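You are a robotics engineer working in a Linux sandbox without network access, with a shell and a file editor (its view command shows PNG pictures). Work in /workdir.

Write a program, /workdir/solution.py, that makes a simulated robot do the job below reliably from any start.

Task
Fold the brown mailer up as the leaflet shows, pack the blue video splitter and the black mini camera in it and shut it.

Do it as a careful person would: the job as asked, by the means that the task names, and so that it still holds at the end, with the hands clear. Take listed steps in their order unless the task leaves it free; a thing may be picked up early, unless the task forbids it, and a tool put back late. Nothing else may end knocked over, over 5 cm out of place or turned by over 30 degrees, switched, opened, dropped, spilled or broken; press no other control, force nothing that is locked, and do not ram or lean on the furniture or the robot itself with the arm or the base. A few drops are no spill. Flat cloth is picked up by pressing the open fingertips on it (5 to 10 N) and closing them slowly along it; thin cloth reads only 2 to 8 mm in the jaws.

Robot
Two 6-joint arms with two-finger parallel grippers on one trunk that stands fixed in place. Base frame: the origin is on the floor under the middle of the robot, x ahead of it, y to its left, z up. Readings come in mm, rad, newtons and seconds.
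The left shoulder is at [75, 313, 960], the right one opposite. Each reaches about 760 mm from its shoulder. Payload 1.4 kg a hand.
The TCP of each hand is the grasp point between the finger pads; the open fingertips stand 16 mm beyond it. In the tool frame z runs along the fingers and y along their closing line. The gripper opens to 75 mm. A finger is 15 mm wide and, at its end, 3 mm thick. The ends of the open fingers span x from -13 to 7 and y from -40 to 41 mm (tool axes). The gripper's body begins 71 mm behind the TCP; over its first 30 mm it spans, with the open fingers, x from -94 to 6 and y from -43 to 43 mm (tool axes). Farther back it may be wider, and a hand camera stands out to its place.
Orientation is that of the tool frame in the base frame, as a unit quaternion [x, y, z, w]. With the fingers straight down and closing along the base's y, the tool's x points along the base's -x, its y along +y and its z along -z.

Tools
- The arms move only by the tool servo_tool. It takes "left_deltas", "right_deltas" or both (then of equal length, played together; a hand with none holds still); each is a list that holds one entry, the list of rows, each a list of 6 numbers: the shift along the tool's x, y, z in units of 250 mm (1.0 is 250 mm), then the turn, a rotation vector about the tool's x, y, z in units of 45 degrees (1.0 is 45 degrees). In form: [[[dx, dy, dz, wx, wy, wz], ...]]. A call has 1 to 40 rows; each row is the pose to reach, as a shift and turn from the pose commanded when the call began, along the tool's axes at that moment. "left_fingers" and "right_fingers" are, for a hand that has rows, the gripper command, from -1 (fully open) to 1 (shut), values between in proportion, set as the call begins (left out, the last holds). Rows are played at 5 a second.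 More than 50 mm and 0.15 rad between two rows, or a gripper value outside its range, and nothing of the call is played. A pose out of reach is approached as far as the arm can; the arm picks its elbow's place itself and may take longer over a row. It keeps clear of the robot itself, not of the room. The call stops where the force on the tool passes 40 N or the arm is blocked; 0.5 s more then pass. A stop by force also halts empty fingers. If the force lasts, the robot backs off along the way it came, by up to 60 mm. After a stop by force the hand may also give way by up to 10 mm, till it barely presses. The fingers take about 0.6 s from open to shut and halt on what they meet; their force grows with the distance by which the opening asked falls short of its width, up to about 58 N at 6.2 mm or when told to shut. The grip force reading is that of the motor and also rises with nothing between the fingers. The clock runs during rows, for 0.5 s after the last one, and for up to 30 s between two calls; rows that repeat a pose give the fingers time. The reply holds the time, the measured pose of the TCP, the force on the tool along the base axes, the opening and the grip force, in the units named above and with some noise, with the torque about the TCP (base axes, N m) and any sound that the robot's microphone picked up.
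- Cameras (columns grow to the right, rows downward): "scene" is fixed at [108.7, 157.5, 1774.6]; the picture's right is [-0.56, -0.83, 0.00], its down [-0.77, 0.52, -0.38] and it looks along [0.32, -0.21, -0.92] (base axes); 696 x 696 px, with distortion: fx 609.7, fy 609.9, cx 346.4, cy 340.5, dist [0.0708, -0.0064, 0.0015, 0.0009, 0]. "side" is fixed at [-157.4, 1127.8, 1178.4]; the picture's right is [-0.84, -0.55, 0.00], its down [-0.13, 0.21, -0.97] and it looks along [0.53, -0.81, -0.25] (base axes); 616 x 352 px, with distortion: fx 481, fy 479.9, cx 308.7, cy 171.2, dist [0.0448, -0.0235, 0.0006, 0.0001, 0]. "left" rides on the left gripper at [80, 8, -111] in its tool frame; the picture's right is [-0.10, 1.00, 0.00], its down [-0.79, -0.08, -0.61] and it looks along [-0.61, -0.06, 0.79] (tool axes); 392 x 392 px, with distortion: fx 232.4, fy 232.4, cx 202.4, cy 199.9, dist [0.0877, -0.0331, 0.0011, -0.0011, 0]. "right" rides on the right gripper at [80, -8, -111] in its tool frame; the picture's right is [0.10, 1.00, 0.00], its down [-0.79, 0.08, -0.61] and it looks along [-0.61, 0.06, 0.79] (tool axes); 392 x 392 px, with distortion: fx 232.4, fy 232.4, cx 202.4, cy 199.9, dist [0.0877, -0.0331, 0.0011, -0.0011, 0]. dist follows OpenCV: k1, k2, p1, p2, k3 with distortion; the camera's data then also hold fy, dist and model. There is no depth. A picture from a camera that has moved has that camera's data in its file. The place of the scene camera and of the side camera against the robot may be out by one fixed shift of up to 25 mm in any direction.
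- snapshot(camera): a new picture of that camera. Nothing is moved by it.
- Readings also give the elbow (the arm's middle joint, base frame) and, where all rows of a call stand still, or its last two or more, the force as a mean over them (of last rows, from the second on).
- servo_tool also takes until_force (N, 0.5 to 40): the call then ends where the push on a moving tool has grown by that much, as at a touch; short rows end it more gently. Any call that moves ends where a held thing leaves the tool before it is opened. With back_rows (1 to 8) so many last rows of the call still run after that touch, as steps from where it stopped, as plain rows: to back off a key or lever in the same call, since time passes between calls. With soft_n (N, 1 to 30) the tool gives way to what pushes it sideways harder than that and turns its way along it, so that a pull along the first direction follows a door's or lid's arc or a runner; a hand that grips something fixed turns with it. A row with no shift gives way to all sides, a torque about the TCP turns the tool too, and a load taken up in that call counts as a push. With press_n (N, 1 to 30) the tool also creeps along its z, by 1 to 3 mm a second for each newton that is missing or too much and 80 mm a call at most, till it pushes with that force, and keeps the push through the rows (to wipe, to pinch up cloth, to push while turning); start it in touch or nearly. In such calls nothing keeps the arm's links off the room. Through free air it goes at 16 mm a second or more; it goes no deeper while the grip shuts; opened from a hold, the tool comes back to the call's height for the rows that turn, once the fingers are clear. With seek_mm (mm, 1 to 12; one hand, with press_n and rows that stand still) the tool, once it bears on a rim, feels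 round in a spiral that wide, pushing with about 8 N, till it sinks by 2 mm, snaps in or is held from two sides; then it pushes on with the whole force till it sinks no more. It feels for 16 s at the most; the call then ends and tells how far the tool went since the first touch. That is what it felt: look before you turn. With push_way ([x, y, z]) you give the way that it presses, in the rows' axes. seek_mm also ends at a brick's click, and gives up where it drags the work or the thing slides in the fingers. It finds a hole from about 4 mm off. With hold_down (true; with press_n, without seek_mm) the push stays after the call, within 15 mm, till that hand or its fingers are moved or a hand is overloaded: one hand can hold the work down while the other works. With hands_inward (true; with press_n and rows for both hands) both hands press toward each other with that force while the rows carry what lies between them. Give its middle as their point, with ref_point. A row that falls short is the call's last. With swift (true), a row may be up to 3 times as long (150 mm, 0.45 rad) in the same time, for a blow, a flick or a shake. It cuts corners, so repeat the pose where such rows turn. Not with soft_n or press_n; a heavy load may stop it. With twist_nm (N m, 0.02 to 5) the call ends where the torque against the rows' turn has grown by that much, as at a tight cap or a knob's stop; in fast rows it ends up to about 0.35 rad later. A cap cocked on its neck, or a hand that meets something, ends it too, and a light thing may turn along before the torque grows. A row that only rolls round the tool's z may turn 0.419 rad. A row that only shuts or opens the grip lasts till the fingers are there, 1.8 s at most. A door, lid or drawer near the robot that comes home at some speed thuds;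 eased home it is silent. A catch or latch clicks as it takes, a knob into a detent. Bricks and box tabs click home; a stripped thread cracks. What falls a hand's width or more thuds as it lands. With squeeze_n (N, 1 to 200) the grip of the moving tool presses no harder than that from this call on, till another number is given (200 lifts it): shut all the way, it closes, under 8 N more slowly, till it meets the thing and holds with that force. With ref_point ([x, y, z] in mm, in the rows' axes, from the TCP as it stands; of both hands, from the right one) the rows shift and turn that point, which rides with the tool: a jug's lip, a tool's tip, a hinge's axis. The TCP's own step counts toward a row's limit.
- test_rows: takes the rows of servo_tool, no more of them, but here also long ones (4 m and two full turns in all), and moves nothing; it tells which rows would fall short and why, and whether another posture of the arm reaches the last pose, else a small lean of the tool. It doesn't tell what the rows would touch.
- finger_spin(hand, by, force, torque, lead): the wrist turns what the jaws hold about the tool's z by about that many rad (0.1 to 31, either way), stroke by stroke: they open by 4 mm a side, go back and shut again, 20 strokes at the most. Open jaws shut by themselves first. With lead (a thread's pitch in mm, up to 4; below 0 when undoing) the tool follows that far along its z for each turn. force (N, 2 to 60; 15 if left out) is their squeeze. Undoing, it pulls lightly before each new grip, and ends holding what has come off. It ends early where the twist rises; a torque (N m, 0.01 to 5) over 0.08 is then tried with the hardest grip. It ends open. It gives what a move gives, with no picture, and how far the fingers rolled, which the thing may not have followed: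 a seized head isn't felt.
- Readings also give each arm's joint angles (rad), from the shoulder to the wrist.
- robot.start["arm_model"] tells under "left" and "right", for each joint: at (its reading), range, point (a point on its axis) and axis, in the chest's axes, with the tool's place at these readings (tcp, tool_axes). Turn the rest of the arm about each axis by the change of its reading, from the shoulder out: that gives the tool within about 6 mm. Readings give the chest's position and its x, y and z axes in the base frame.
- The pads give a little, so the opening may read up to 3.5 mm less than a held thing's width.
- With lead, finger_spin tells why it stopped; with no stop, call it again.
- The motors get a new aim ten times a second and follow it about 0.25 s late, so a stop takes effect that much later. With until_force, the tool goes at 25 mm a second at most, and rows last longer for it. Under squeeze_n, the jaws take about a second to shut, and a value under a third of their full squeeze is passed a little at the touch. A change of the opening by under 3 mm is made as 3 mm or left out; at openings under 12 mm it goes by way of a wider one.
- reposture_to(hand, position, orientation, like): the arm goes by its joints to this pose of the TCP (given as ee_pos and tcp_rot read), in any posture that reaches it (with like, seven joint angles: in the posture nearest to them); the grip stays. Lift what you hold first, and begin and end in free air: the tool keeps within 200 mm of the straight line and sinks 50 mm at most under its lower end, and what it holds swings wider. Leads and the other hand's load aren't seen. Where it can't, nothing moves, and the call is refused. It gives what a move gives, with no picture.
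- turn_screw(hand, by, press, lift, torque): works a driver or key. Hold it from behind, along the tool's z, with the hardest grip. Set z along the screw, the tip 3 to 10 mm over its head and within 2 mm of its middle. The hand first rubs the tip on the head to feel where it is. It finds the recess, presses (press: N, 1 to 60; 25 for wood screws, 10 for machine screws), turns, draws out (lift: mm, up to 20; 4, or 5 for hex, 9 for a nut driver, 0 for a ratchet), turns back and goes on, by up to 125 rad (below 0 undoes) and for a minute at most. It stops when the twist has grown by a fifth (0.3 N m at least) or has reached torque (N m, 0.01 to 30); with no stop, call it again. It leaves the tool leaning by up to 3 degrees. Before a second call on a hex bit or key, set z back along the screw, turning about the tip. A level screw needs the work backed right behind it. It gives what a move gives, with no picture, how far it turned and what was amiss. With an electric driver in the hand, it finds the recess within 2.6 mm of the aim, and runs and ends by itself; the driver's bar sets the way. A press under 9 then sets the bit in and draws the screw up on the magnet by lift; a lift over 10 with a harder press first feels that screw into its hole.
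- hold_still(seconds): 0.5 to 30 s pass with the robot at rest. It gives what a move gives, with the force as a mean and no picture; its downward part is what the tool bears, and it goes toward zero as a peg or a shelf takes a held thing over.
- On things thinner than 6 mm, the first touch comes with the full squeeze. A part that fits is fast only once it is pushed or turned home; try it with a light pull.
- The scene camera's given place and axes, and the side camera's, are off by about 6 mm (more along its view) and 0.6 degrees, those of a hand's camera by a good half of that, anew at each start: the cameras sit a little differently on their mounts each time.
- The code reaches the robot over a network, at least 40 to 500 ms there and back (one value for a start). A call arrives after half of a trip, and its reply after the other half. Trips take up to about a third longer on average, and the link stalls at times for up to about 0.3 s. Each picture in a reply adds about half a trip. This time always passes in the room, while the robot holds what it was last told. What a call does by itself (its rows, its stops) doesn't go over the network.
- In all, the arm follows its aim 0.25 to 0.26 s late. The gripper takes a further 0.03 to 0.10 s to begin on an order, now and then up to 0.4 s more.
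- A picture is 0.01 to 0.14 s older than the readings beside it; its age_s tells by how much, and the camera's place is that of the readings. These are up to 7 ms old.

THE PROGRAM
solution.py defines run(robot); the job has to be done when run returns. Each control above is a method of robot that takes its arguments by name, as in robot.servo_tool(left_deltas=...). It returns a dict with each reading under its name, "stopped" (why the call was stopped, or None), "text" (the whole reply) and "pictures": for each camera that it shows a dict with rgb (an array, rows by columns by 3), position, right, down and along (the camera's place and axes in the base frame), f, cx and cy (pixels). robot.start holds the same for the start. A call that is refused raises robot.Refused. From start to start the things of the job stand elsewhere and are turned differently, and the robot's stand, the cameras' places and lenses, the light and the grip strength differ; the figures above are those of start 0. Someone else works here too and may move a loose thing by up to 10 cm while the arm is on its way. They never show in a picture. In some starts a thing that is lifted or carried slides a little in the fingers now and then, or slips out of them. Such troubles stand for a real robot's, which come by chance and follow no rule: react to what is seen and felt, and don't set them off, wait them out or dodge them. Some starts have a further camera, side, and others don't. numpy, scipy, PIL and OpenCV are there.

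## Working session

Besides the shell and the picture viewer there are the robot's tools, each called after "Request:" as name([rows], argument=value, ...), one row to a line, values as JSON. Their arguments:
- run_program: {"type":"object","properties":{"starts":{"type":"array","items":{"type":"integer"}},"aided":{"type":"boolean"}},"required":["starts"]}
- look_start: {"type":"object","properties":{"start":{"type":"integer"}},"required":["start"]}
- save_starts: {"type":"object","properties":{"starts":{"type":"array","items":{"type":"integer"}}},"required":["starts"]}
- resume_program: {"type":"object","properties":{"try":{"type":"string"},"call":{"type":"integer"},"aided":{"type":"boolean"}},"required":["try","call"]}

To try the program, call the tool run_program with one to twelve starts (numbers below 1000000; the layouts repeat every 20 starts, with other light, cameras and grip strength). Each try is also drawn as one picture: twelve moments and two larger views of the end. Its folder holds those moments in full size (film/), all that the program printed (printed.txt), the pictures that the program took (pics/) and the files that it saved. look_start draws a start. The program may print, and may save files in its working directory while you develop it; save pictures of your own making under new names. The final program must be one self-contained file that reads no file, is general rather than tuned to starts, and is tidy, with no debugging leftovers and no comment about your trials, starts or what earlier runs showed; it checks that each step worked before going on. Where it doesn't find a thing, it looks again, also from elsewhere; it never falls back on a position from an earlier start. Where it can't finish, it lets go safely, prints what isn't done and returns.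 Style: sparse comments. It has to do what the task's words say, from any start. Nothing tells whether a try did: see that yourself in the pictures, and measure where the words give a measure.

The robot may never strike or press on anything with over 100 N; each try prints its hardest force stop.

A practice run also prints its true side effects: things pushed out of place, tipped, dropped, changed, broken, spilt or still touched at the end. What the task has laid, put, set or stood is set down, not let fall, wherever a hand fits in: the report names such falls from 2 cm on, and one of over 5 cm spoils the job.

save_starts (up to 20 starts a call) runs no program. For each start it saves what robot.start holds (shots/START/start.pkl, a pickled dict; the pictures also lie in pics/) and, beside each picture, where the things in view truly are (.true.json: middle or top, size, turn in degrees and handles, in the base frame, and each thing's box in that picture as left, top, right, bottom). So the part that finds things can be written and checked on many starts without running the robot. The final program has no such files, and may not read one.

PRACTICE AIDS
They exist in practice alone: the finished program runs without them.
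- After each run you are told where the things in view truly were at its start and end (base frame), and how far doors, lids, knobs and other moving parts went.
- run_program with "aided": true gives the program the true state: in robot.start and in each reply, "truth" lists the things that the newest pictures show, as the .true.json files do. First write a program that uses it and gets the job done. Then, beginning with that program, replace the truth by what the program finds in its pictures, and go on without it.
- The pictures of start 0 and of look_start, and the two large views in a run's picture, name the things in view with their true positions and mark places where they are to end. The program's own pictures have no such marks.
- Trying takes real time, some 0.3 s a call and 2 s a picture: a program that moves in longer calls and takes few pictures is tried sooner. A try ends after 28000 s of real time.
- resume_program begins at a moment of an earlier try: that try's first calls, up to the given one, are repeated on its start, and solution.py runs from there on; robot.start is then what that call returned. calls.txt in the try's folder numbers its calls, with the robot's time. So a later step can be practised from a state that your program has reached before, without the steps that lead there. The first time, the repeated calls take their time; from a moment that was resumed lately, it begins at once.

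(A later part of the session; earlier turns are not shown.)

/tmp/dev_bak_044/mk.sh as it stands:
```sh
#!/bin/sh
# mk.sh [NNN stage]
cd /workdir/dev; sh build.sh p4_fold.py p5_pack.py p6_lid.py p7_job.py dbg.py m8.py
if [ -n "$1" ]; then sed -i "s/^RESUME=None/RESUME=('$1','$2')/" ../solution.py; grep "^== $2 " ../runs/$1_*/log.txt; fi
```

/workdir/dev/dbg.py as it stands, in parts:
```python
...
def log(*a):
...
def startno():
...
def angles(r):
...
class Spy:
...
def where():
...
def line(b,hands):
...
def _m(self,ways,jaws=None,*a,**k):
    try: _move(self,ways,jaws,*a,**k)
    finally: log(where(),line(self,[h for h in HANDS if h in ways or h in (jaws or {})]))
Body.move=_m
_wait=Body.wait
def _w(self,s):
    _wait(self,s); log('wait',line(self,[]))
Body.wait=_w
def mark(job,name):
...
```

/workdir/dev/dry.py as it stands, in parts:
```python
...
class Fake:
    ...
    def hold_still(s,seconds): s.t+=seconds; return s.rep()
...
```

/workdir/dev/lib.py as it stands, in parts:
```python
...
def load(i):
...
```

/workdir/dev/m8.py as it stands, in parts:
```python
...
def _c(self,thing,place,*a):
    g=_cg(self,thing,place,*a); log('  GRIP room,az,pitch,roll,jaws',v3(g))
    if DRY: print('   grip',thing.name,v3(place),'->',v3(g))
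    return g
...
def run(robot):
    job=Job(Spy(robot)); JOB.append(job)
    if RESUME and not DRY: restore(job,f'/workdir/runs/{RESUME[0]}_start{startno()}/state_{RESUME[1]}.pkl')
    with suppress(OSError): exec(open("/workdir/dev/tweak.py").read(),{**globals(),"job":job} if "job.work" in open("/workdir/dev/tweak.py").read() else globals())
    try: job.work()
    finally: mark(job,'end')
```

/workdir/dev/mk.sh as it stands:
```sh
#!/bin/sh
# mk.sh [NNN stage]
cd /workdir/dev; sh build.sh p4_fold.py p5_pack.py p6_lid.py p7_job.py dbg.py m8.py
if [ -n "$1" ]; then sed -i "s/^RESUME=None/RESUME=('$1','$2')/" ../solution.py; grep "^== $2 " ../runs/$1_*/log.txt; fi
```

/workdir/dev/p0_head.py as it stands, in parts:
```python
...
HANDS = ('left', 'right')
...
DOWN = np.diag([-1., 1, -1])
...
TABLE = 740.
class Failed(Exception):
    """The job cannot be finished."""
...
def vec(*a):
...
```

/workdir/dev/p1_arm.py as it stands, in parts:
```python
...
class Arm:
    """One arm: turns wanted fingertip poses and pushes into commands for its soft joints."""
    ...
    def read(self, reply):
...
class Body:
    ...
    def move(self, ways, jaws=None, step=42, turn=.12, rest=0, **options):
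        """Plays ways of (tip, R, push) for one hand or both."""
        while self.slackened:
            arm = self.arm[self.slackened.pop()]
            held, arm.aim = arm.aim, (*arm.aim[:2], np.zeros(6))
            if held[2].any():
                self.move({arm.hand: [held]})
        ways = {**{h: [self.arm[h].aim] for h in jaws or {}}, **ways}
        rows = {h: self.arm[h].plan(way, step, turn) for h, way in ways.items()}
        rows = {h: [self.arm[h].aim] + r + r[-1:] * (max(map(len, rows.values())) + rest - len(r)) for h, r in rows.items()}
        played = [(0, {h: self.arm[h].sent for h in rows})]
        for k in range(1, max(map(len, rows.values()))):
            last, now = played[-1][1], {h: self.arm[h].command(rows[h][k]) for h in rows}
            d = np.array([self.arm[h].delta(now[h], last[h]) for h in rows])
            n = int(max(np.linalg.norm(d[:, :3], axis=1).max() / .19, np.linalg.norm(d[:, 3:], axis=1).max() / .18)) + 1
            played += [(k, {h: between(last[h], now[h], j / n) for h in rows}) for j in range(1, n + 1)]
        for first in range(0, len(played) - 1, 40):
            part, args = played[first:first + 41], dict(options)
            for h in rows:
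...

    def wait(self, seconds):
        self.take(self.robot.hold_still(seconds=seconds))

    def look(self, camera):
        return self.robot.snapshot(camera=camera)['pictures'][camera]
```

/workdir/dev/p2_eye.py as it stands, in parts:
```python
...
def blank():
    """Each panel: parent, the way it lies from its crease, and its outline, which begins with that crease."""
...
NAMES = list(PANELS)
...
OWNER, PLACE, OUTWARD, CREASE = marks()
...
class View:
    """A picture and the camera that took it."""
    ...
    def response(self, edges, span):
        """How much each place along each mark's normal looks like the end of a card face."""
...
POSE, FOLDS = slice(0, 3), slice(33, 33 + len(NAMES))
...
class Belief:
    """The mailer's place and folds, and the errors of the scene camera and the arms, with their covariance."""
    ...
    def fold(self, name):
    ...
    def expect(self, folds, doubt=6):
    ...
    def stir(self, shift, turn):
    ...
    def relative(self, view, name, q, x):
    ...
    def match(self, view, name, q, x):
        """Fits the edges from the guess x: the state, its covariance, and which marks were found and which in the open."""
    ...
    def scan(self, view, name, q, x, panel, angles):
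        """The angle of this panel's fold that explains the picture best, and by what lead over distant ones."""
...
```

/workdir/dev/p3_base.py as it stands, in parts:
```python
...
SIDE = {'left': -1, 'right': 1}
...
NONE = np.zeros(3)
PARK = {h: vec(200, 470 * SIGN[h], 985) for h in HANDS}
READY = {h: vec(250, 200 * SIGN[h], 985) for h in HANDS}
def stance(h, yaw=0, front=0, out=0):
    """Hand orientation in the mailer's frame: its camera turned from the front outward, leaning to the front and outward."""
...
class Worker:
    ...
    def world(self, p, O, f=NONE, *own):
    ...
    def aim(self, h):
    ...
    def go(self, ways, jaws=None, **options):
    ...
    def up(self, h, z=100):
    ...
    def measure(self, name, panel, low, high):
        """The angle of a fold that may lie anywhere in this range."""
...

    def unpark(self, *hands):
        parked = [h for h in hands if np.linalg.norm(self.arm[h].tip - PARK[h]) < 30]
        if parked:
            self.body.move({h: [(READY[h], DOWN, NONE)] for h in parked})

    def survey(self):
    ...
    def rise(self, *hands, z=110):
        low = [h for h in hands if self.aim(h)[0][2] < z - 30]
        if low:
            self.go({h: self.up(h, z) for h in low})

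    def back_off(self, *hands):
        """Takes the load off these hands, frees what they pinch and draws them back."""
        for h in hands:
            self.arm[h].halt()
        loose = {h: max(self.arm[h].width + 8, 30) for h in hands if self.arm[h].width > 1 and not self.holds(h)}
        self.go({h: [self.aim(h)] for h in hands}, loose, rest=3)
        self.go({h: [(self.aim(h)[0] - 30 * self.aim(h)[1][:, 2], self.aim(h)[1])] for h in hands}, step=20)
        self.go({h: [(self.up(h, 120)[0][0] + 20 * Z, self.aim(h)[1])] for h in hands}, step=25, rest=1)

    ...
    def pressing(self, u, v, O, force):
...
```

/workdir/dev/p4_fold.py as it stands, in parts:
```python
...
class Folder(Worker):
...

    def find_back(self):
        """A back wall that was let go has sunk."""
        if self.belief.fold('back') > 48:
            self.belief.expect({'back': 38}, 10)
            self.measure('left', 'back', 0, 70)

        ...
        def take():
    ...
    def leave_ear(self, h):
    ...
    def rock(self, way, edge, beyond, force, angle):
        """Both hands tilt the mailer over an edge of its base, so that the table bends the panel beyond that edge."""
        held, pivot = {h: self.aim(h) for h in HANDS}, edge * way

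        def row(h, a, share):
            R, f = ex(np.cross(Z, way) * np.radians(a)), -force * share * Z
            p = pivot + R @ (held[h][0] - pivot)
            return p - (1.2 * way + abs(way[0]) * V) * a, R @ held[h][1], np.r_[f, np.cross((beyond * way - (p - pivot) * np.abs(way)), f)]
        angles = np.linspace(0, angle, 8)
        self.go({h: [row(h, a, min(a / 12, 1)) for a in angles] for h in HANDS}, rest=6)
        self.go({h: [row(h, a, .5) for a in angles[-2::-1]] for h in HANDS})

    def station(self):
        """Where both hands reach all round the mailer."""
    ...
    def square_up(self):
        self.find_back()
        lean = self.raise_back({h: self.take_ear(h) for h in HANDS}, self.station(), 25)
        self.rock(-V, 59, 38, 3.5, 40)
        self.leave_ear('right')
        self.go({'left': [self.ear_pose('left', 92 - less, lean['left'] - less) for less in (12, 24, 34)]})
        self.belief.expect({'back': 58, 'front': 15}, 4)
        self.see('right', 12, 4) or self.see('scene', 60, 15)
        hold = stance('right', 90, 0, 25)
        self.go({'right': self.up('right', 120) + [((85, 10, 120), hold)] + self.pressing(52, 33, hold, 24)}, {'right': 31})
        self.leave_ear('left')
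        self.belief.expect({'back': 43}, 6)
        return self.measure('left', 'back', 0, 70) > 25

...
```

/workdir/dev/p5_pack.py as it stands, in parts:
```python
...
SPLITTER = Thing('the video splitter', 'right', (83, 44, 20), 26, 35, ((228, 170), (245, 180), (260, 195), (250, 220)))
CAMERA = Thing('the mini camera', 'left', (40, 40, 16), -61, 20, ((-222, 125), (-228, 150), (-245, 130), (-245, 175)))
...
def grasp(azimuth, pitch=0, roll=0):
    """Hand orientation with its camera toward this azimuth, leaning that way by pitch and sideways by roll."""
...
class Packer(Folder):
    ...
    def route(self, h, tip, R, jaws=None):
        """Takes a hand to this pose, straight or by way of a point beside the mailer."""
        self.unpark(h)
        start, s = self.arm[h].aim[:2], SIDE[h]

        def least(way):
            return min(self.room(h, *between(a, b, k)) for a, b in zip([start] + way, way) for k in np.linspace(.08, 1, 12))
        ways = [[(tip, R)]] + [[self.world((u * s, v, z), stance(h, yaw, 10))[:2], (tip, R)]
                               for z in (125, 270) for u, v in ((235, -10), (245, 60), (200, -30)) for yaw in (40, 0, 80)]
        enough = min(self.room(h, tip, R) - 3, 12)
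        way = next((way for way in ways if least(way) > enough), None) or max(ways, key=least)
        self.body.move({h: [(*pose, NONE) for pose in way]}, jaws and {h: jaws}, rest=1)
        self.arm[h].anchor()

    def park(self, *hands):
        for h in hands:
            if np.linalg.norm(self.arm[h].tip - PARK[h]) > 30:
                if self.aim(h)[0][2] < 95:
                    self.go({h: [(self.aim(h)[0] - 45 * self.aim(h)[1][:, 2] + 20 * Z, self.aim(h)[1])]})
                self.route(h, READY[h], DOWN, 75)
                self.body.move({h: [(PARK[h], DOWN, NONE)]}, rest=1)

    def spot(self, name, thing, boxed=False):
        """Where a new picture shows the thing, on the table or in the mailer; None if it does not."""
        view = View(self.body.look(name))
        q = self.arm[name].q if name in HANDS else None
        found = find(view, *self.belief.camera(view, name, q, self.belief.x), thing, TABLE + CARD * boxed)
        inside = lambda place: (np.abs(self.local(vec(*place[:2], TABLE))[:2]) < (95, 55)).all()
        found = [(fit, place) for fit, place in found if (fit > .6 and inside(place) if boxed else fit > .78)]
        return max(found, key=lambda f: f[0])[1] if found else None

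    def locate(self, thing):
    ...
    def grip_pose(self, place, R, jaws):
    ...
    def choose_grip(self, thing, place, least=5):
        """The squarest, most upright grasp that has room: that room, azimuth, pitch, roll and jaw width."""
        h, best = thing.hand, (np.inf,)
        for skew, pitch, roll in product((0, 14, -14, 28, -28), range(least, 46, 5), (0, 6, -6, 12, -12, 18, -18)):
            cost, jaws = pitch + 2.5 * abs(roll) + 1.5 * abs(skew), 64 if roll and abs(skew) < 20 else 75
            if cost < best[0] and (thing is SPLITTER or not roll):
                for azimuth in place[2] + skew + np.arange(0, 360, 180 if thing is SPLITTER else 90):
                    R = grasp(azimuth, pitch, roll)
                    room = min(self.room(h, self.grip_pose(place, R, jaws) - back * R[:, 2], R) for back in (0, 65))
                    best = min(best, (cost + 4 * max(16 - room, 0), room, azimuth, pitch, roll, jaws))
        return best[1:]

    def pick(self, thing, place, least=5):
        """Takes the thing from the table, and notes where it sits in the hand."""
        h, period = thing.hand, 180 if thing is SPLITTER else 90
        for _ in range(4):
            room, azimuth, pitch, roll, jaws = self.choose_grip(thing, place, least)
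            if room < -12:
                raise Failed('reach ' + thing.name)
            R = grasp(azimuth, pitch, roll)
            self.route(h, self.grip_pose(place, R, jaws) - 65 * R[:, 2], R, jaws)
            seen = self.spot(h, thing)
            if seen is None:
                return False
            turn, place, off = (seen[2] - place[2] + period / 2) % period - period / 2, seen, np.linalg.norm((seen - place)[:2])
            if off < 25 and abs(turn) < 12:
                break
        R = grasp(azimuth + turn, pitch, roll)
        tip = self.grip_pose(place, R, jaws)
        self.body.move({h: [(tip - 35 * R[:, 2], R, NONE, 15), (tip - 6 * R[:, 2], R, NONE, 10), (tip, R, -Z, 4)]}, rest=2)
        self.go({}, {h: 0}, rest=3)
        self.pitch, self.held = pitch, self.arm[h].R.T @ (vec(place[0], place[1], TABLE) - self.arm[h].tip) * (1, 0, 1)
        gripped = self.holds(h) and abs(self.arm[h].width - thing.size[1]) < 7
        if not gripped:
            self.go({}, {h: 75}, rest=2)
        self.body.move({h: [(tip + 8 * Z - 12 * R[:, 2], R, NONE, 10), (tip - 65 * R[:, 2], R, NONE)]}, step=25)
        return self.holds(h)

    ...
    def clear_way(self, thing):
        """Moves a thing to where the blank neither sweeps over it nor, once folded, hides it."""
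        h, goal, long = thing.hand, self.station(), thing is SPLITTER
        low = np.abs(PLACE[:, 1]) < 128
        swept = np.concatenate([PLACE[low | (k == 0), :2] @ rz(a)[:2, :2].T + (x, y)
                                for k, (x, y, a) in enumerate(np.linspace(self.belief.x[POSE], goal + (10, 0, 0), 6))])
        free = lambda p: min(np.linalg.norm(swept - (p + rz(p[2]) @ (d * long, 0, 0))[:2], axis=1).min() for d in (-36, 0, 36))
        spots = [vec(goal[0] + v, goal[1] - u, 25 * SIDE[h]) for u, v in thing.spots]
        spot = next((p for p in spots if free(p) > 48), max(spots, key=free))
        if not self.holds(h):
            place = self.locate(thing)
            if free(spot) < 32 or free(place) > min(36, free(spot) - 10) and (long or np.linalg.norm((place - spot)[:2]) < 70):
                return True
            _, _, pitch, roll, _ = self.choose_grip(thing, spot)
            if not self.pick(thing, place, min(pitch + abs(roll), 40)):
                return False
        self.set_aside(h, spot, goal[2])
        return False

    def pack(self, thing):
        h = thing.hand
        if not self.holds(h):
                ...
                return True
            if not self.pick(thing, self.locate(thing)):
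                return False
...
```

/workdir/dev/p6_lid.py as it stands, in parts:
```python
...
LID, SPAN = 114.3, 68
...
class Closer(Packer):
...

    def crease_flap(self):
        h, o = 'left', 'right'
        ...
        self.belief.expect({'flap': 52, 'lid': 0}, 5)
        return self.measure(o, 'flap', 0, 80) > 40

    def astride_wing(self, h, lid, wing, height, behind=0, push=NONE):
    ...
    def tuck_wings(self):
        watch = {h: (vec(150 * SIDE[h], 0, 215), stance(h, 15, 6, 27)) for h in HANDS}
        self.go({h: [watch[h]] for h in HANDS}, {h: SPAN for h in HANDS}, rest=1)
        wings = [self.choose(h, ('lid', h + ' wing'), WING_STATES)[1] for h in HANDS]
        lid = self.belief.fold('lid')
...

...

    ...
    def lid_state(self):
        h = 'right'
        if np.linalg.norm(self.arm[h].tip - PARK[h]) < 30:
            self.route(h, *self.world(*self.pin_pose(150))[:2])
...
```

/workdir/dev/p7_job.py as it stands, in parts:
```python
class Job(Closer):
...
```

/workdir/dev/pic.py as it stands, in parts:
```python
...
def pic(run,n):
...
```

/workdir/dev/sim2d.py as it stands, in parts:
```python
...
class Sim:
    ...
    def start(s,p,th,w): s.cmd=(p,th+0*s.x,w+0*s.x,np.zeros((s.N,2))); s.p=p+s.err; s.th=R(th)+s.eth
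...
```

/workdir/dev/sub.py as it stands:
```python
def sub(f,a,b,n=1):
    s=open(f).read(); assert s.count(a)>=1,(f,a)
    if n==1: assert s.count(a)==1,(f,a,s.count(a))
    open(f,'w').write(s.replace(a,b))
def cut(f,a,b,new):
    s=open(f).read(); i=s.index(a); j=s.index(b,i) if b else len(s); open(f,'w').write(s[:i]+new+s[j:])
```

```bash
cd /workdir/dev && cat > gm.py <<'E'
import sys,pickle,time
exec(''.join(open('/workdir/dev/'+f).read() for f in 'p0_head.py p1_arm.py p2_eye.py p3_base.py p4_fold.py p5_pack.py p6_lid.py'.split()))
from lib import load
class R: start=load(0)
J=Closer(R)
edge=float(sys.argv[1]); J.edge=edge; J.belief.x[POSE]=J.station()+(10,0,0); J.folded=int(sys.argv[2]); thing=(SPLITTER,CAMERA)[int(sys.argv[3])]
print('box',J.belief.x[POSE])
t=time.time(); n=0
for yaw in map(int,sys.argv[4].split(',')):
    print('yaw',yaw)
    us=range(130,341,35)
    print('      '+' '.join('%-14d'%u for u in us))
    for v in (300,260,220,170,120,60,0):
        o=[]
        for u in us:
            p=J.world((u*SIDE[thing.hand],v,0),DOWN)[0]
            if p[1]<edge+25: o.append(' '*14); continue
            g=J.choose_grip(thing,vec(p[0],p[1],yaw)); n+=1
            o.append('%3.0f p%2d r%3d   '%(g[0],g[2],g[3]))
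        print('v%3d '%v,' '.join(o))
print((time.time()-t)/n)
E
python3 gm.py -258 1 0 25,60,90,120,155 & sleep 0; wait
```

```text
box [410.   72.4 -90. ]
yaw 25
      130            165            200            235            270            305            340           
v300  -13 p45 r-18     16 p45 r-18     13 p45 r -6     20 p45 r  0     15 p45 r  0     -8 p40 r  0                  
v260   26 p45 r  0     25 p40 r  0     33 p40 r  0     25 p35 r  0     17 p35 r -6     -8 p30 r -6                  
v220   18 p35 r  0     21 p30 r  0     35 p30 r  0     13 p25 r  0     22 p25 r -6     -3 p20 r-12                  
v170   16 p25 r  6     25 p20 r  0     34 p20 r  0     23 p15 r  0     20 p10 r-12     -0 p 5 r-18                  
v120    3 p10 r  6     14 p10 r 12     20 p10 r  6     27 p 5 r  0     15 p 5 r -6     -0 p 5 r-18                  
v 60   -4 p 5 r 12     13 p45 r  0      8 p 5 r 12     22 p 5 r  0     15 p 5 r -6     -0 p 5 r-18                  
v  0   -3 p30 r  0     15 p40 r  6     18 p25 r  0     22 p20 r  0     20 p 5 r -6     -8 p 5 r  0                  
yaw 60
      130            165            200            235            270            305            340           
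v300   -9 p45 r-18     16 p45 r-18     21 p45 r-12      1 p40 r-18    -22 p35 r-18    -22 p35 r-18                  
v260   16 p45 r  0     17 p40 r -6     14 p40 r  0     19 p30 r-18    -22 p35 r -6    -22 p25 r-12                  
v220   17 p40 r  0     17 p35 r  0     23 p30 r  0     22 p 5 r 18     14 p20 r 18     -8 p10 r 12                  
v170   20 p25 r  0     25 p20 r -6     24 p10 r-12     21 p 5 r  6     14 p20 r 12     -8 p10 r  6                  
v120    5 p20 r 12     10 p15 r  0     16 p 5 r  0     21 p 5 r  0     13 p20 r  0     -8 p10 r  0                  
v 60   -1 p35 r  6      2 p25 r  0      1 p15 r -6     21 p 5 r  0      7 p 5 r-12     -8 p10 r  0                  
v  0   -4 p35 r  0     18 p40 r  0     17 p25 r  0     16 p 5 r  0     18 p10 r-12     -8 p10 r  0                  
yaw 90
      130            165            200            235            270            305            340           
v300  -62 p45 r-18    -18 p45 r-18    -22 p40 r-18    -22 p40 r-18    -22 p35 r-18    -33 p35 r-18                  
v260   14 p45 r-12      1 p30 r-18    -12 p25 r-18      1 p40 r 18     20 p40 r 18     -8 p20 r 18                  
v220   13 p25 r-18      8 p15 r-18     24 p 5 r 18     22 p 5 r 18     15 p20 r 18     12 p45 r 18                  
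v170   16 p15 r-12     17 p 5 r-12     13 p 5 r  6     22 p 5 r  6     15 p20 r 12     18 p45 r  6                  
v120   -0 p15 r  0      9 p15 r  0     19 p 5 r  0     22 p 5 r  0     15 p20 r  0     -0 p30 r  0                  
v 60   13 p40 r  0      2 p 5 r  6     15 p 5 r 12     17 p10 r  0      3 p20 r  0     -8 p10 r  0                  
v  0   -3 p 5 r-12     16 p 5 r-18      5 p 5 r  0     22 p 5 r  0     10 p20 r -6     -8 p10 r  0                  
yaw 120
      130            165            200            235            270            305            340           
v300  -158 p45 r 18    -40 p45 r 18     12 p45 r 18     24 p45 r 18     11 p45 r 18     -8 p45 r 12                  
v260  -15 p35 r 18      2 p40 r 18     14 p35 r 18     18 p40 r 12     19 p45 r  6      0 p45 r  0                  
v220   10 p25 r-18     11 p20 r 18     18 p10 r 18     19 p25 r 12     18 p40 r  6      7 p45 r  0                  
v170   11 p 5 r 12     11 p 5 r 12      9 p 5 r -6     19 p10 r  6     18 p30 r  6     16 p45 r  6                  
v120   -3 p10 r -6     -2 p 5 r  0     20 p 5 r  0     21 p 5 r  0     19 p35 r  0     -0 p40 r  0                  
v 60   17 p40 r  0      2 p25 r  0     12 p 5 r  0     18 p10 r  0     13 p25 r -6     11 p35 r-18                  
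v  0    6 p20 r-18     20 p15 r 18     14 p 5 r  6     18 p10 r  0     20 p35 r  0      9 p45 r  0                  
yaw 155
      130            165            200            235            270            305            340           
v300  -13 p45 r 18     12 p45 r 18     14 p45 r 18     16 p45 r 12     20 p45 r  0     -8 p45 r  0                  
v260  -19 p40 r 12     17 p35 r 18     31 p40 r  0     17 p40 r  0     18 p35 r  0      5 p45 r-12                  
v220  -11 p35 r  6     13 p45 r  6     28 p30 r  0     22 p30 r  0     12 p30 r  0      9 p40 r-18                  
v170   -7 p25 r  6     15 p20 r 12     31 p20 r  0     14 p10 r  6     16 p35 r  0     -8 p10 r  0                  
v120    5 p15 r  6     20 p 5 r 18     15 p 5 r  6     22 p 5 r  0     16 p35 r  0     -8 p 5 r  0                  
v 60  -11 p 5 r -6    -11 p 5 r  0     16 p 5 r 18     22 p 5 r  0     16 p35 r  0     -8 p 5 r  0                  
v  0   -3 p30 r  0     14 p20 r 18     24 p 5 r 12     27 p 5 r  0     16 p35 r  0     -8 p 5 r  0                  
0.10749544756753104
```

```bash
cd /workdir/dev && cp -r /workdir/dev /tmp/dev_bak_046 && cat > e1.py <<'E'
from sub import *
sub('p1_arm.py','''    def wait(self, seconds):
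        self.take(self.robot.hold_still(seconds=seconds))

    def look(self, camera):
        return''','''    def look(self, camera):
        if camera in HANDS:      # the links swing on after the motors have stopped
            self.take(self.robot.hold_still(seconds=.6))
        return''')
sub('p3_base.py','''    def unpark(self, *hands):
        parked = [h for h in hands if np.linalg.norm(self.arm[h].tip - PARK[h]) < 30]
        if parked:
            self.body.move({h: [(READY[h], DOWN, NONE)] for h in parked})
''','''    def parked(self, h):
        return np.linalg.norm(self.arm[h].tip - PARK[h]) < 30

    def unpark(self, *hands):
        self.body.move({h: [(READY[h], DOWN, NONE)] for h in hands if self.parked(h)})
''')
sub('p3_base.py','''        low = [h for h in hands if self.aim(h)[0][2] < z - 30]
        if low:
            self.go({h: self.up(h, z) for h in low})
''','''        self.go({h: self.up(h, z) for h in hands if self.aim(h)[0][2] < z - 30})
''')
sub('p3_base.py','''draws them back."""
        for h in hands:''','''draws them back."""
        hands = [h for h in hands if not self.parked(h)]
        for h in hands:''')
sub('p3_base.py','''{h: [(self.up(h, 120)[0][0] + 20 * Z, self.aim(h)[1])] for h in hands}''','''{h: self.up(h, 140) for h in hands}''')
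sub('p1_arm.py','''for h in jaws or {}}, **ways}
''','''for h in jaws or {}}, **ways}
        if not ways:
            return
''')
sub('p5_pack.py','''if np.linalg.norm(self.arm[h].tip - PARK[h]) > 30:''','''if not self.parked(h):''')
sub('p6_lid.py','''if np.linalg.norm(self.arm[h].tip - PARK[h]) < 30:''','''if self.parked(h):''')
# things
sub('p5_pack.py','''if boxed else fit > .78)]''','''if boxed else fit > .78) and place[1] > self.edge - 15]''')
sub('p5_pack.py','''jaws and {h: jaws}, rest=1)''','''None if jaws is None else {h: jaws}, rest=1)''')
sub('p5_pack.py','''(0, 6, -6, 12, -12, 18, -18)''','''(0, 6, -6, 12, -12)''')
cut('p5_pack.py','''    def pick(self''','''        self.pitch, self.held =''','''    def drag(self, thing, place, haven):
        """Draws a thing that no grasp has room for toward a better place, with the fingertips on its top."""
        h, top = thing.hand, vec(place[0], place[1], TABLE + thing.size[2] + 2)
        far = np.linalg.norm((haven - top)[:2])
        way = (haven - top) * (1, 1, 0) / (far + .1)
        end = top + way * min(far, 100)
        room = lambda R: min(16, *(self.room(h, p, R) for p in (top + 45 * Z, top, end)))
        R = max((grasp(azimuth, pitch) for pitch in range(10, 46, 5) for azimuth in range(0, 360, 20)), key=room)
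        if room(R) < -5:
            raise Failed('reach ' + thing.name)
        self.route(h, top + 45 * Z, R, 0)
        self.body.move({h: [(top + 8 * Z, R, NONE, 15), (top, R, -3 * Z, 4), (end, R, way - 3 * Z, 8)]}, rest=1)
        self.body.move({h: [(end + 4 * Z, R, NONE), (end + 45 * Z, R, NONE, 15)]})

    def pick(self, thing, place, haven, least=5):
        """Takes the thing from the table, and notes where it sits in the hand."""
        h, period = thing.hand, 180 if thing is SPLITTER else 90
        for _ in range(4):
            room, azimuth, pitch, roll, jaws = self.choose_grip(thing, place, least)
            if room < 5:
                return self.drag(thing, place, haven)
            R = grasp(azimuth, pitch, roll)
            self.route(h, self.grip_pose(place, R, jaws) - 65 * R[:, 2], R, jaws)
            seen = self.spot(h, thing)
            if seen is None:
                return False
            turn, place, off = (seen[2] - place[2] + period / 2) % period - period / 2, seen, np.linalg.norm((seen - place)[:2])
            R = grasp(azimuth + turn, pitch, roll)
            tip = self.grip_pose(place, R, jaws)
            if off < 25 and abs(turn) < 12 and self.room(h, tip, R) > 0:
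                break
        else:
            return False
        self.body.move({h: [(tip - 35 * R[:, 2], R, NONE, 15), (tip - 6 * R[:, 2], R, NONE, 10), (tip, R, -Z, 4)]}, rest=2)
        self.body.move({h: [(self.grip_pose(place, R, thing.size[1]), R, -Z)]}, {h: 0}, rest=3)
''')
sub('p5_pack.py','''self.pick(thing, place, min(pitch + abs(roll), 40))''','''self.pick(thing, place, spot, min(pitch + abs(roll), 40))''')
sub('p5_pack.py','''self.pick(thing, self.locate(thing)):''','''self.pick(thing, self.locate(thing), self.world((225 * SIDE[h], 130, 0), DOWN)[0]):''')
# folding
sub('p4_fold.py','''    def find_back(self):
        """A back wall that was let go has sunk."""
        if self.belief.fold('back') > 48:
            self.belief.expect({'back': 38}, 10)
''','''    def press_base(self):
        O = stance('right', 90, 0, 25)
        self.go({'right': self.up('right', 140) + [((80, 35, 140), O)] + self.pressing(52, 33, O, 24)}, {'right': 31})

    def find_back(self):
        """A back wall that was let go has sunk, and its weight may have tipped the blank."""
        if self.belief.fold('back') > 48:
            if self.arm['right'].aim[2][2] > -5:
                self.press_base()
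            self.belief.expect({'back': min(self.belief.fold('back'), 48) - 6}, 10)
''')
sub('p4_fold.py','''for a in angles[-2::-1]]''','''for a in (*angles[-2:1:-1], 7, 4.5, 2.5, 1, 0)]''')
sub('p4_fold.py','''        hold = stance('right', 90, 0, 25)
        self.go({'right': self.up('right', 120) + [((85, 10, 120), hold)] + self.pressing(52, 33, hold, 24)}, {'right': 31})
''','''        self.press_base()
''')
sub('p4_fold.py','''        self.leave_ear('left')
        return True
''','''        self.leave_ear('left')
        return self.measure('scene', 'back', 40, 100) > 82
''')
sub('dbg.py','''_wait=Body.wait
def _w(self,s):
    _wait(self,s); log('wait',line(self,[]))
''','''def _w(self,s):
    self.take(self.robot.hold_still(seconds=s)); log('wait',line(self,[]))
''')
sub('dbg.py','''    finally: log(where()''','''    finally:
        if ways or jaws: log(where()''')
E
python3 e1.py && cat > fl.py <<'E'
# offline: scan a fold in a saved snapshot
import sys,pickle,glob,json
exec(''.join(open('/workdir/dev/'+f).read() for f in 'p0_head.py p1_arm.py p2_eye.py'.split()))
from PIL import Image
np.set_printoptions(precision=0,suppress=True,linewidth=200)
print(open('/workdir/dev/pic.py').read())
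print(open('/workdir/dev/still.py').read())
E
python3 fl.py; ls ../runs/044_start312/pics | tail -12
```

```text
import pickle,glob,sys
def pic(run,n):
    d=glob.glob('/workdir/runs/'+run+'*')[0]; R=pickle.load(open(d+'/log.pkl','rb')); J=[f for f in sorted(glob.glob(d+'/pics/*.png')) if '/000_' not in f]
    S=[r['n'] for r in R if r['call']=='snapshot']; return J[len(J)-len(S)+S.index(n)]
if __name__=='__main__': print(*[pic(sys.argv[1],int(n)) for n in sys.argv[2:]])

import pickle,glob,json,sys,os
exec(open('/workdir/dev/rm.py').read().split("if __name__")[0])
rows=[]
for d in glob.glob('../runs/'+sys.argv[1]+'_start*'):
    R=pickle.load(open(d+'/log.pkl','rb')); J=[f for f in sorted(glob.glob(d+'/pics/*.json')) if 'true' not in f and '/000_' not in f]
    snaps=[i for i,r in enumerate(R) if r['call']=='snapshot']
    if len(J)!=len(snaps): print('mismatch',d,len(J),len(snaps)); continue
    for i,f in zip(snaps,J):
        h=R[i]['args']['camera']
        if h=='scene': continue
        a=next(r for r in R[i::-1] if r['call']!='snapshot')['r']; Rm=Rot.from_quat(a[h+'_tcp_rot']).as_matrix()
        m=Rm.T@(np.array(json.load(open(f))['position'])-a[h+'_ee_pos'])
        rows.append([d[-3:],R[i]['n'],h,np.degrees(a[h+'_joint angles'][3]),m])
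out=[]
for s,n,h,q,m in rows:
    med=np.median([r[4] for r in rows if r[0]==s and r[2]==h],0); out.append((np.linalg.norm(m-med),s,n,h,q))
out.sort(reverse=True); print(len(out),np.percentile([o[0] for o in out],(50,90,99)))
for o in out[:12]: print('%.1f %s #%d %s q3=%.0f'%o)
for lo in range(30,160,15): 
    v=[o[0] for o in out if lo<=o[4]<lo+15]; print(lo,len(v),'%.1f %.1f'%(np.median(v),max(v)) if v else '')

304_left.json
304_left.png
305_right.json
305_right.png
307_right.json
307_right.png
312_left.json
312_left.png
327_right.json
327_right.png
332_scene.json
332_scene.png
```

```bash
cd /workdir/dev && cat > fl.py <<'E'
# offline: scan a fold in a saved snapshot
import sys,pickle,glob,json,re
exec(''.join(open('/workdir/dev/'+f).read() for f in 'p0_head.py p1_arm.py p2_eye.py'.split()))
from PIL import Image
from pic import pic
np.set_printoptions(precision=0,suppress=True,linewidth=200)
def shot(run,n):
    d=glob.glob('/workdir/runs/'+run+'*')[0]; R=pickle.load(open(d+'/log.pkl','rb')); f=pic(run,n)
    P=json.load(open(f[:-3]+'json')); P['rgb']=np.array(Image.open(f).convert('RGB')); i=[r['n'] for r in R].index(n)
    h=R[i]['args']['camera']; B=Belief(); B.x,B.P,B.mount=R[i]['belief']; q=None
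    if h!='scene':
        a=next(r for r in R[i::-1] if r['call']!='snapshot')['r']; q=Arm(h,a).q
    return View(P),h,q,B,R[i]['r']
if __name__=='__main__':
  for d in sorted(glob.glob('../runs/044_*')):
    L=open(d+'/log.txt').read(); m=re.search(r'== tuckw call (\d+)',L)
    if not m: continue
    o=[]
    for n in (int(m[1])+2,int(m[1])+3):
        v,h,q,B,r=shot(d[8:],n); B.stir(3,1); B.expect({'flap':30},15); x=B.match(v,h,q,B.x)[0]
        a,lead=B.scan(v,h,q,x,'flap',np.arange(0,81,3.)); o.append('%s %.0f lead %.1f'%(h,a,lead))
    print(d,o,[t['now'] for t in r['truth']['things'] if 'flap' in t['name'] and 'now' in t] if isinstance(r['truth'],dict) else [t['now'] for t in r['truth'] if 'flap' in t['name'] and 'now' in t])
E
python3 fl.py; python3 pic.py 044_start312 250 251
```

```text
../runs/044_start312 ['left 48 lead -0.7', 'right 48 lead 9.6'] [49.0]
../runs/044_start313 ['left 45 lead 20.8', 'right 45 lead 11.1'] [46.9]
../runs/044_start316 ['left 45 lead 0.7', 'right 45 lead 12.2'] [49.4]
../runs/044_start320 ['left 42 lead 4.0', 'right 45 lead 11.2'] [48.3]
../runs/044_start322 ['left 45 lead 7.8', 'right 48 lead 5.5'] [50.1]
../runs/044_start328 ['left 48 lead 2.2', 'right 51 lead 0.9'] [52.0]
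../runs/044_start331 ['left 51 lead 19.0', 'right 48 lead 1.5'] [53.9]
/workdir/runs/044_start312/pics/289_left.png /workdir/runs/044_start312/pics/290_right.png
```

```bash
cd /workdir/runs/044_start312 && python3 ../../dev/mont.py /tmp/a.png 392 4 fit250_left.png fit251_right.png $(ls fit24[0-9]_*.png) && ls fit2[3-9]*; grep -A16 "== flap" log.txt | cut -c1-150
```

```text
fit234_left.png
fit235_right.png
fit237_right.png
fit248_right.png
fit250_left.png
fit251_right.png
fit262_scene.png
fit264_left.png
fit265_right.png
fit267_right.png
fit272_left.png
fit286_right.png
fit291_scene.png
== flap call 235 wall 1098
route:11 #236 424s R 102,-24,105 e-3,1,-0 F4,-1,-0 w45/0 bw=90 fw=89 l=-1 llw=52 low=90 lwt=89 rbe=90 riw=89 rlw=53 row=90 rwt=90 @384,105,-88
  see right OK 94 153 pose 387.1,98.5,-88.3 moved -9.5,-0.6,0.9 f=92 b=91 lfe=90 lbe=90 lw=55 lo=90 lt=86 li=94 rfe=94 rbe=90 rw=56 ro=91 rt=90 ri=93
crease_fla:4 #238 426s R 108,-6,51 e3,2,1 F0,-2,2 w45/0 bw=90 fw=89 l=-1 llw=52 lwt=89 rbe=90 rfe=90 riw=89 rlw=53 row=90 rwt=90 @384,105,-88
crease_fla:5 #239 427s R 106,-5,50 e1,3,-0 F1,-1,1 w9/58 bw=90 fw=89 l=-1 llw=52 lwt=89 rbe=90 rfe=90 riw=90 rlw=53 row=90 rwt=90 @384,102,-88
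crease_fla:6 #240 428s R 107,-6,49 e2,2,-1 F-3,1,9 w9/58 bw=90 fw=89 l=-1 llw=52 lwt=89 rbe=90 rfe=90 riw=90 rlw=53 row=90 rwt=90 @384,102,-88
route:11 #241 431s L -94,47,261 e-0,-0,-1 F-0,-2,-2 w56/0 bw=90 fw=89 l=-1 llw=52 lwt=89 rbe=90 rfe=90 riw=90 rlw=53 row=90 rwt=90 @384,102,-88
crease_fla:10 #242 432s L -50,63,214 e2,0,-1 F-1,1,1 w56/0 bw=90 fw=89 l=-1 llw=52 lwt=89 rbe=90 rfe=90 riw=90 rlw=53 row=90 rwt=90 @384,102,-88
crease_fla:11 #243 434s L -50,59,212 e2,-3,-3 F-1,0,4 w2/58 bw=90 fw=89 l=1 llw=52 lwt=89 rbe=90 rfe=90 riw=90 rlw=53 row=90 rwt=90 tf=15 @384,102,-88
crease_fla:13 #244 438s L -53,91,177 e-1,2,6 F2,-3,3 w2/58 bw=84 fw=89 l=-16 llw=52 lwt=89 rbe=90 rfe=90 riw=90 rlw=53 row=90 rwt=90 tf=104 @384,102,-
crease_fla:14 #245 439s L -54,32,202 e-2,-0,-1 F1,4,-0 w2/58 | R 105,-6,50 e-0,2,0 F-0,1,0 w9/58 bw=91 fw=89 l=4 llw=52 lwt=89 rbe=90 rfe=90 riw=90 rl
crease_fla:15 #246 441s L -53,32,202 e-1,-0,-1 F1,3,-1 w22/0 | R 106,-7,49 e1,1,-1 F0,0,1 w35/0 bw=91 fw=89 l=-0 llw=52 lwt=89 rbe=90 rfe=90 riw=90 rl
crease_fla:16 #247 442s L -89,-5,236 e2,-0,6 F0,1,1 w22/0 | R 105,-23,105 e0,2,0 F0,-0,-1 w35/0 bw=91 fw=89 l=-1 llw=52 lwt=89 rbe=90 rfe=90 riw=90 rl
  see right OK 66 91 pose 390.9,98.2,-88.0 moved 3.7,-0.3,0.4 f=90 b=91 f=52 lfe=90 lbe=90 lw=55 lo=90 lt=86 li=94 rfe=94 rbe=90 rw=56 ro=90 rt=90 ri=
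  see right OK 68 106 pose 391.1,98.4,-88.0 moved 0.2,0.2,0.0 f=89 b=91 f=51 lfe=90 lbe=90 lw=55 lo=90 lt=86 li=94 rfe=94 rbe=90 rw=56 ro=90 rt=90 ri=
  MEASURE right flap 51 true 49 lead 0.0
== tuckw call 248 wall 1154
```

View /tmp/a.png

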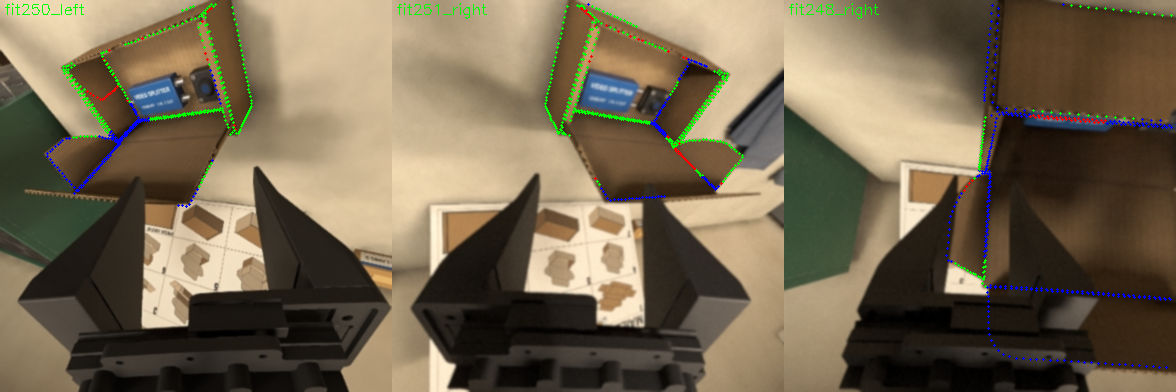

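```bash
cd /workdir/dev && cat > fl2.py <<'E'
from fl import *
def prof(B,view,name,q,x,panel,angles):
    x, seat, k, scores = x.copy(), B.relative(view, name, q, x), NAMES.index(panel), []
    for x[FOLDS.start + k] in angles:
        edges = view.edges(x[FOLDS], *seat)
        _, value, clear, brown = view.response(edges, 2)
        score = value.max(1) - (1.35 - brown.max(1) - .15 * edges.backed) * clear.any(1)
        scores.append(score[CREASE[edges.number] != k].sum())
    return np.array(scores)
if __name__=='__main__':
  for d in sorted(glob.glob('../runs/044_*')):
    L=open(d+'/log.txt').read(); m=re.search(r'== tuckw call (\d+)',L)
    if not m: continue
    for n in (int(m[1])+2,int(m[1])+3):
        v,h,q,B,r=shot(d[8:],n); B.stir(3,1); B.expect({'flap':52},5); x=B.match(v,h,q,B.x)[0]
        s=prof(B,v,h,q,x,'flap',np.arange(0,81,3.)); print(d[-3:],h[0],s-s.max())
E
python3 fl2.py
```

```text
312 l [-34. -34. -36. -37. -39. -38. -35. -29. -27. -25. -23. -24. -21. -20. -21. -18.  -0.  -0.  -0.  -0.  -0.  -0.  -1.  -1.  -1.   0.  -0.]
312 r [-17. -17. -17. -16. -17. -18. -18. -16. -20. -23. -27. -28. -28. -27. -21.  -4.   0.   0.  -0.  -0.  -0. -10. -15. -15. -14. -12. -11.]
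313 l [-41. -42. -41. -41. -41. -44. -46. -47. -49. -49. -51. -51. -51. -33.  -2.  -0.  -0.   0.  -0.  -0. -29. -29. -29. -29. -29. -28. -27.]
313 r [-20. -20. -21. -22. -23. -21. -22. -27. -29. -32. -33. -33. -33. -28.  -9.  -0.  -0.  -0.   0.  -0. -12. -17. -14. -12. -13. -16. -25.]
316 l [-38. -38. -40. -41. -41. -43. -45. -46. -47. -47. -48. -49. -49. -47. -46.   0.  -1.  -1.  -1.  -1.  -1. -17. -35. -35. -34. -34. -34.]
316 r [-26. -27. -27. -27. -26. -32. -37. -41. -45. -46. -48. -46. -46. -46. -16.   0.   0.   0.   0.   0. -11. -28. -29. -30. -30. -29. -29.]
320 l [-42. -42. -43. -44. -45. -46. -48. -50. -51. -52. -52. -53. -53. -38.  -3.  -1.  -1.   0.  -1.  -0. -12.  -6.  -9. -13. -15. -18. -20.]
320 r [-22. -22. -22. -22. -19. -21. -24. -28. -29. -30. -30. -30. -29. -27.  -7.   0.   0.  -0.  -1.  -1. -10. -15. -11. -13. -21. -29. -31.]
322 l [-41. -43. -44. -44. -45. -45. -45. -45. -45. -45. -47. -48. -46. -45. -30.  -1.  -0.   0.  -1.  -2.  -3. -13. -14. -12. -15. -18. -21.]
322 r [-24. -24. -24. -23. -22. -22. -22. -25. -29. -32. -34. -35. -36. -37. -36. -17.   0.   0.   0.   0.   0.  -6. -23. -22. -20. -18. -18.]
328 l [-32. -32. -33. -33. -35. -36. -38. -39. -39. -39. -40. -39. -39. -41. -40. -38.   0.  -0.  -2.  -2.  -2.  -2.  -2. -22. -17. -14. -12.]
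328 r [-19. -18. -18. -17. -17. -18. -18. -18. -18. -18. -19. -19. -17. -13.  -6.  -7.  -5.  -1.   0.   0.   0.   0.  -0. -14. -15. -15. -14.]
331 l [-34. -35. -36. -39. -39. -40. -41. -41. -42. -42. -41. -44. -45. -46. -45. -44.  -9.  -0.  -0.   0.  -1.  -1. -18. -33. -34. -33. -32.]
331 r [-15. -15. -15. -14. -14. -14. -14. -13. -13. -13. -12. -13. -13. -10.  -6.  -6.  -0.   0.  -0.  -1.  -1.  -2. -22. -21. -20. -20. -19.]
```

```bash
cd /workdir/dev && cat > e1.py <<'E'
from sub import *
sub('p6_lid.py','''        return self.measure(o, 'flap', 0, 80) > 40
''','''        self.watch()
        return self.measure(h, 'flap', 0, 66) > 35
''')
sub('p6_lid.py','''    def crease_flap(self):''','''    def watch(self):
        self.go({h: [((150 * SIDE[h], 0, 215), stance(h, 15, 6, 27))] for h in HANDS}, {h: SPAN for h in HANDS}, rest=1)

    def crease_flap(self):''')
sub('p6_lid.py','''        watch = {h: (vec(150 * SIDE[h], 0, 215), stance(h, 15, 6, 27)) for h in HANDS}
        self.go({h: [watch[h]] for h in HANDS}, {h: SPAN for h in HANDS}, rest=1)
''','''        self.watch()
''')
E
python3 e1.py && sh mk.sh && time python3 dry.py $(seq 0 19) 2>&1 | grep -v "grip the mini" | tail -90
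```

```text
   grip the video splitter 595,-160,25 -> 15,205,15,-12,64
   grip the video splitter 634,-148,117 -> 21,131,42,6,64
   lock:10 left platform 8
   grip the video splitter 595,-160,205 -> 15,205,15,-12,64
The mailer is packed and shut.
start 0 time 561 calls 254
   grip the video splitter 596,-238,-26 -> 17,154,15,0,75
The mailer is packed and shut.
start 1 time 533 calls 242
   grip the video splitter 570,-128,25 -> 22,205,15,0,75
   grip the video splitter 457,-160,-155 -> 15,-169,15,0,75
   lock:10 left platform 8
   grip the video splitter 570,-128,205 -> 22,205,15,0,75
The mailer is packed and shut.
start 2 time 556 calls 254
   lock:10 left platform 12
   grip the video splitter 595,-207,-154 -> 17,-168,15,0,75
The mailer is packed and shut.
start 3 time 504 calls 230
   lock:10 left platform 12
   grip the video splitter 674,-166,27 -> 18,207,35,-6,64
The mailer is packed and shut.
start 4 time 547 calls 249
   lock:10 left platform 12
   grip the video splitter 594,-208,28 -> 15,194,15,0,75
The mailer is packed and shut.
start 5 time 531 calls 242
   grip the video splitter 570,-205,25 -> 23,205,10,0,75
   grip the video splitter 462,-241,16 -> 35,196,10,0,75
   grip the video splitter 570,-205,205 -> 23,205,10,0,75
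The mailer is packed and shut.
start 6 time 556 calls 254
   grip the video splitter 595,-198,25 -> 17,205,15,-6,64
   grip the video splitter 528,-193,146 -> 20,146,21,0,75
   lock:10 left platform 12
   grip the video splitter 595,-198,205 -> 17,205,15,-6,64
The mailer is packed and shut.
start 7 time 537 calls 242
   lock:10 left platform 12
   grip the video splitter 575,-218,172 -> 17,172,15,-6,64
The mailer is packed and shut.
start 8 time 531 calls 242
   grip the video splitter 556,-280,-16 -> 18,164,5,0,75
The mailer is packed and shut.
start 9 time 535 calls 245
   grip the video splitter 595,-160,25 -> 15,205,15,-12,64
   grip the video splitter 498,-166,-2 -> 15,178,27,0,75
   lock:10 left platform 8
   grip the video splitter 595,-160,205 -> 15,205,15,-12,64
The mailer is packed and shut.
start 10 time 533 calls 242
   grip the video splitter 570,-243,25 -> 30,205,10,0,75
   grip the video splitter 498,-282,-8 -> 38,172,10,0,75
   grip the video splitter 570,-243,205 -> 30,205,10,0,75
The mailer is packed and shut.
start 11 time 560 calls 257
   lock:10 left platform 8
   grip the video splitter 557,-145,21 -> 20,201,10,0,75
The mailer is packed and shut.
start 12 time 531 calls 242
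   grip the video splitter 643,-294,-82 -> 20,112,25,12,64
The mailer is packed and shut.
start 13 time 538 calls 245
   lock:10 left platform 8
   grip the video splitter 620,-124,54 -> 13,206,25,0,75
The mailer is packed and shut.
start 14 time 532 calls 242
   lock:10 left platform 12
   grip the video splitter 534,-201,-43 -> 16,137,30,0,75
The mailer is packed and shut.
start 15 time 507 calls 230
   lock:10 left platform 12
   grip the video splitter 544,-216,-139 -> 18,-153,5,-12,64
The mailer is packed and shut.
start 16 time 530 calls 242
   grip the video splitter 580,-183,25 -> 17,205,15,0,75
   grip the video splitter 632,-157,-105 -> 9,-133,20,-12,75
   lock:10 left platform 12
   grip the video splitter 580,-183,205 -> 17,205,15,0,75
The mailer is packed and shut.
start 17 time 561 calls 254
   grip the video splitter 589,-233,-14 -> 31,166,15,0,75
The mailer is packed and shut.
start 18 time 530 calls 242
   grip the video splitter 595,-198,25 -> 17,205,15,-6,64
   grip the video splitter 599,-200,143 -> 18,143,26,0,75
   lock:10 left platform 12
   grip the video splitter 595,-198,205 -> 17,205,15,-6,64
The mailer is packed and shut.
start 19 time 535 calls 242
real	1m19.342s
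user	1m17.307s
sys	0m1.016s
```

```bash
cd /workdir/dev && cat > e1.py <<'E'
from sub import *
sub('p5_pack.py','''that has room: that room, azimuth''','''that has room: its cost, azimuth''')
sub('p5_pack.py','''(cost + 4 * max(16 - room, 0), room, azimuth, pitch, roll, jaws))
        return best[1:]''','''(cost + 4 * max(16 - room, 0) + 10 * max(8 - room, 0), azimuth, pitch, roll, jaws))
        return best''')
sub('p5_pack.py','''            room, azimuth, pitch, roll, jaws = self.choose_grip(thing, place, least)
            if room < 5:''','''            cost, azimuth, pitch, roll, jaws = self.choose_grip(thing, place, least)
            if cost > 90:''')
sub('m8.py','GRIP room,','GRIP cost,')
sub('m8.py','''    job=Job(Spy(robot)); JOB.append(job)
''','''    global RESUME
    job=Job(Spy(robot)); JOB.append(job)
    RESUME=eval(open('/workdir/dev/resume.txt').read())[startno()] if robot.start['time_s']>1 else None
''')
E
python3 e1.py; echo "{317:('044','splitter'),319:('044','hold'),315:('044','hold')}" > resume.txt
cat > tweak.py <<'E'
if RESUME:
    UNTIL={317:'splitter',319:'sides',315:'sides'}[startno()]
    if startno()==319:
        _rock=Folder.rock; NR=[0]
        def _r(s,*a):
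            _rock(s,*a); NR[0]+=1
            if NR[0]==2: raise Upset
        Folder.rock=_r
E
sh mk.sh; python3 dry.py 0 17 13| tail -22
```

```text
start 0 time 558 calls 254
   grip the mini camera 525,284,-25 -> 5,155,5,0,75
   grip the mini camera 455,233,6 -> 5,96,5,0,75
   grip the video splitter 580,-183,25 -> 15,205,15,0,75
   grip the video splitter 632,-157,-105 -> 121,-133,20,-12,75
   route:11 right margin 0.00 row 4 [0.22, 1.4, 0.25, 1.34, 1.56, -0.14] [569.0, -188.0, 801.0]
   put:9 right margin 0.00 row 5 [0.23, 1.52, 0.24, 1.31, 1.55, -0.21] [557.0, -189.0, 741.0]
   put:12 right margin 0.00 row 0 [0.23, 1.47, 0.25, 1.33, 1.55, -0.21] [562.0, -187.0, 768.0]
   put:13 right margin 0.00 row 3 [0.23, 1.39, 0.25, 1.4, 1.55, -0.21] [557.0, -189.0, 806.0]
   park:4 right margin 0.00 row 1 [0.23, 1.25, 0.25, 1.46, 1.55, -0.21] [561.0, -190.0, 875.0]
   route:11 right margin 0.00 row 0 [0.24, 1.21, 0.25, 1.46, 1.56, -0.14] [561.0, -180.0, 897.0]
   lock:10 left platform 12
   grip the video splitter 580,-183,205 -> 15,205,15,0,75
   grip the mini camera 525,284,155 -> 5,155,5,0,75
The mailer is packed and shut.
start 17 time 559 calls 253
   grip the mini camera 525,207,-25 -> 5,65,5,0,75
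   grip the mini camera 660,191,100 -> 35,190,35,0,75
   grip the video splitter 643,-294,-82 -> 76,112,25,12,64
   grip the mini camera 525,207,155 -> 5,155,5,0,75
The mailer is packed and shut.
start 13 time 538 calls 245
```

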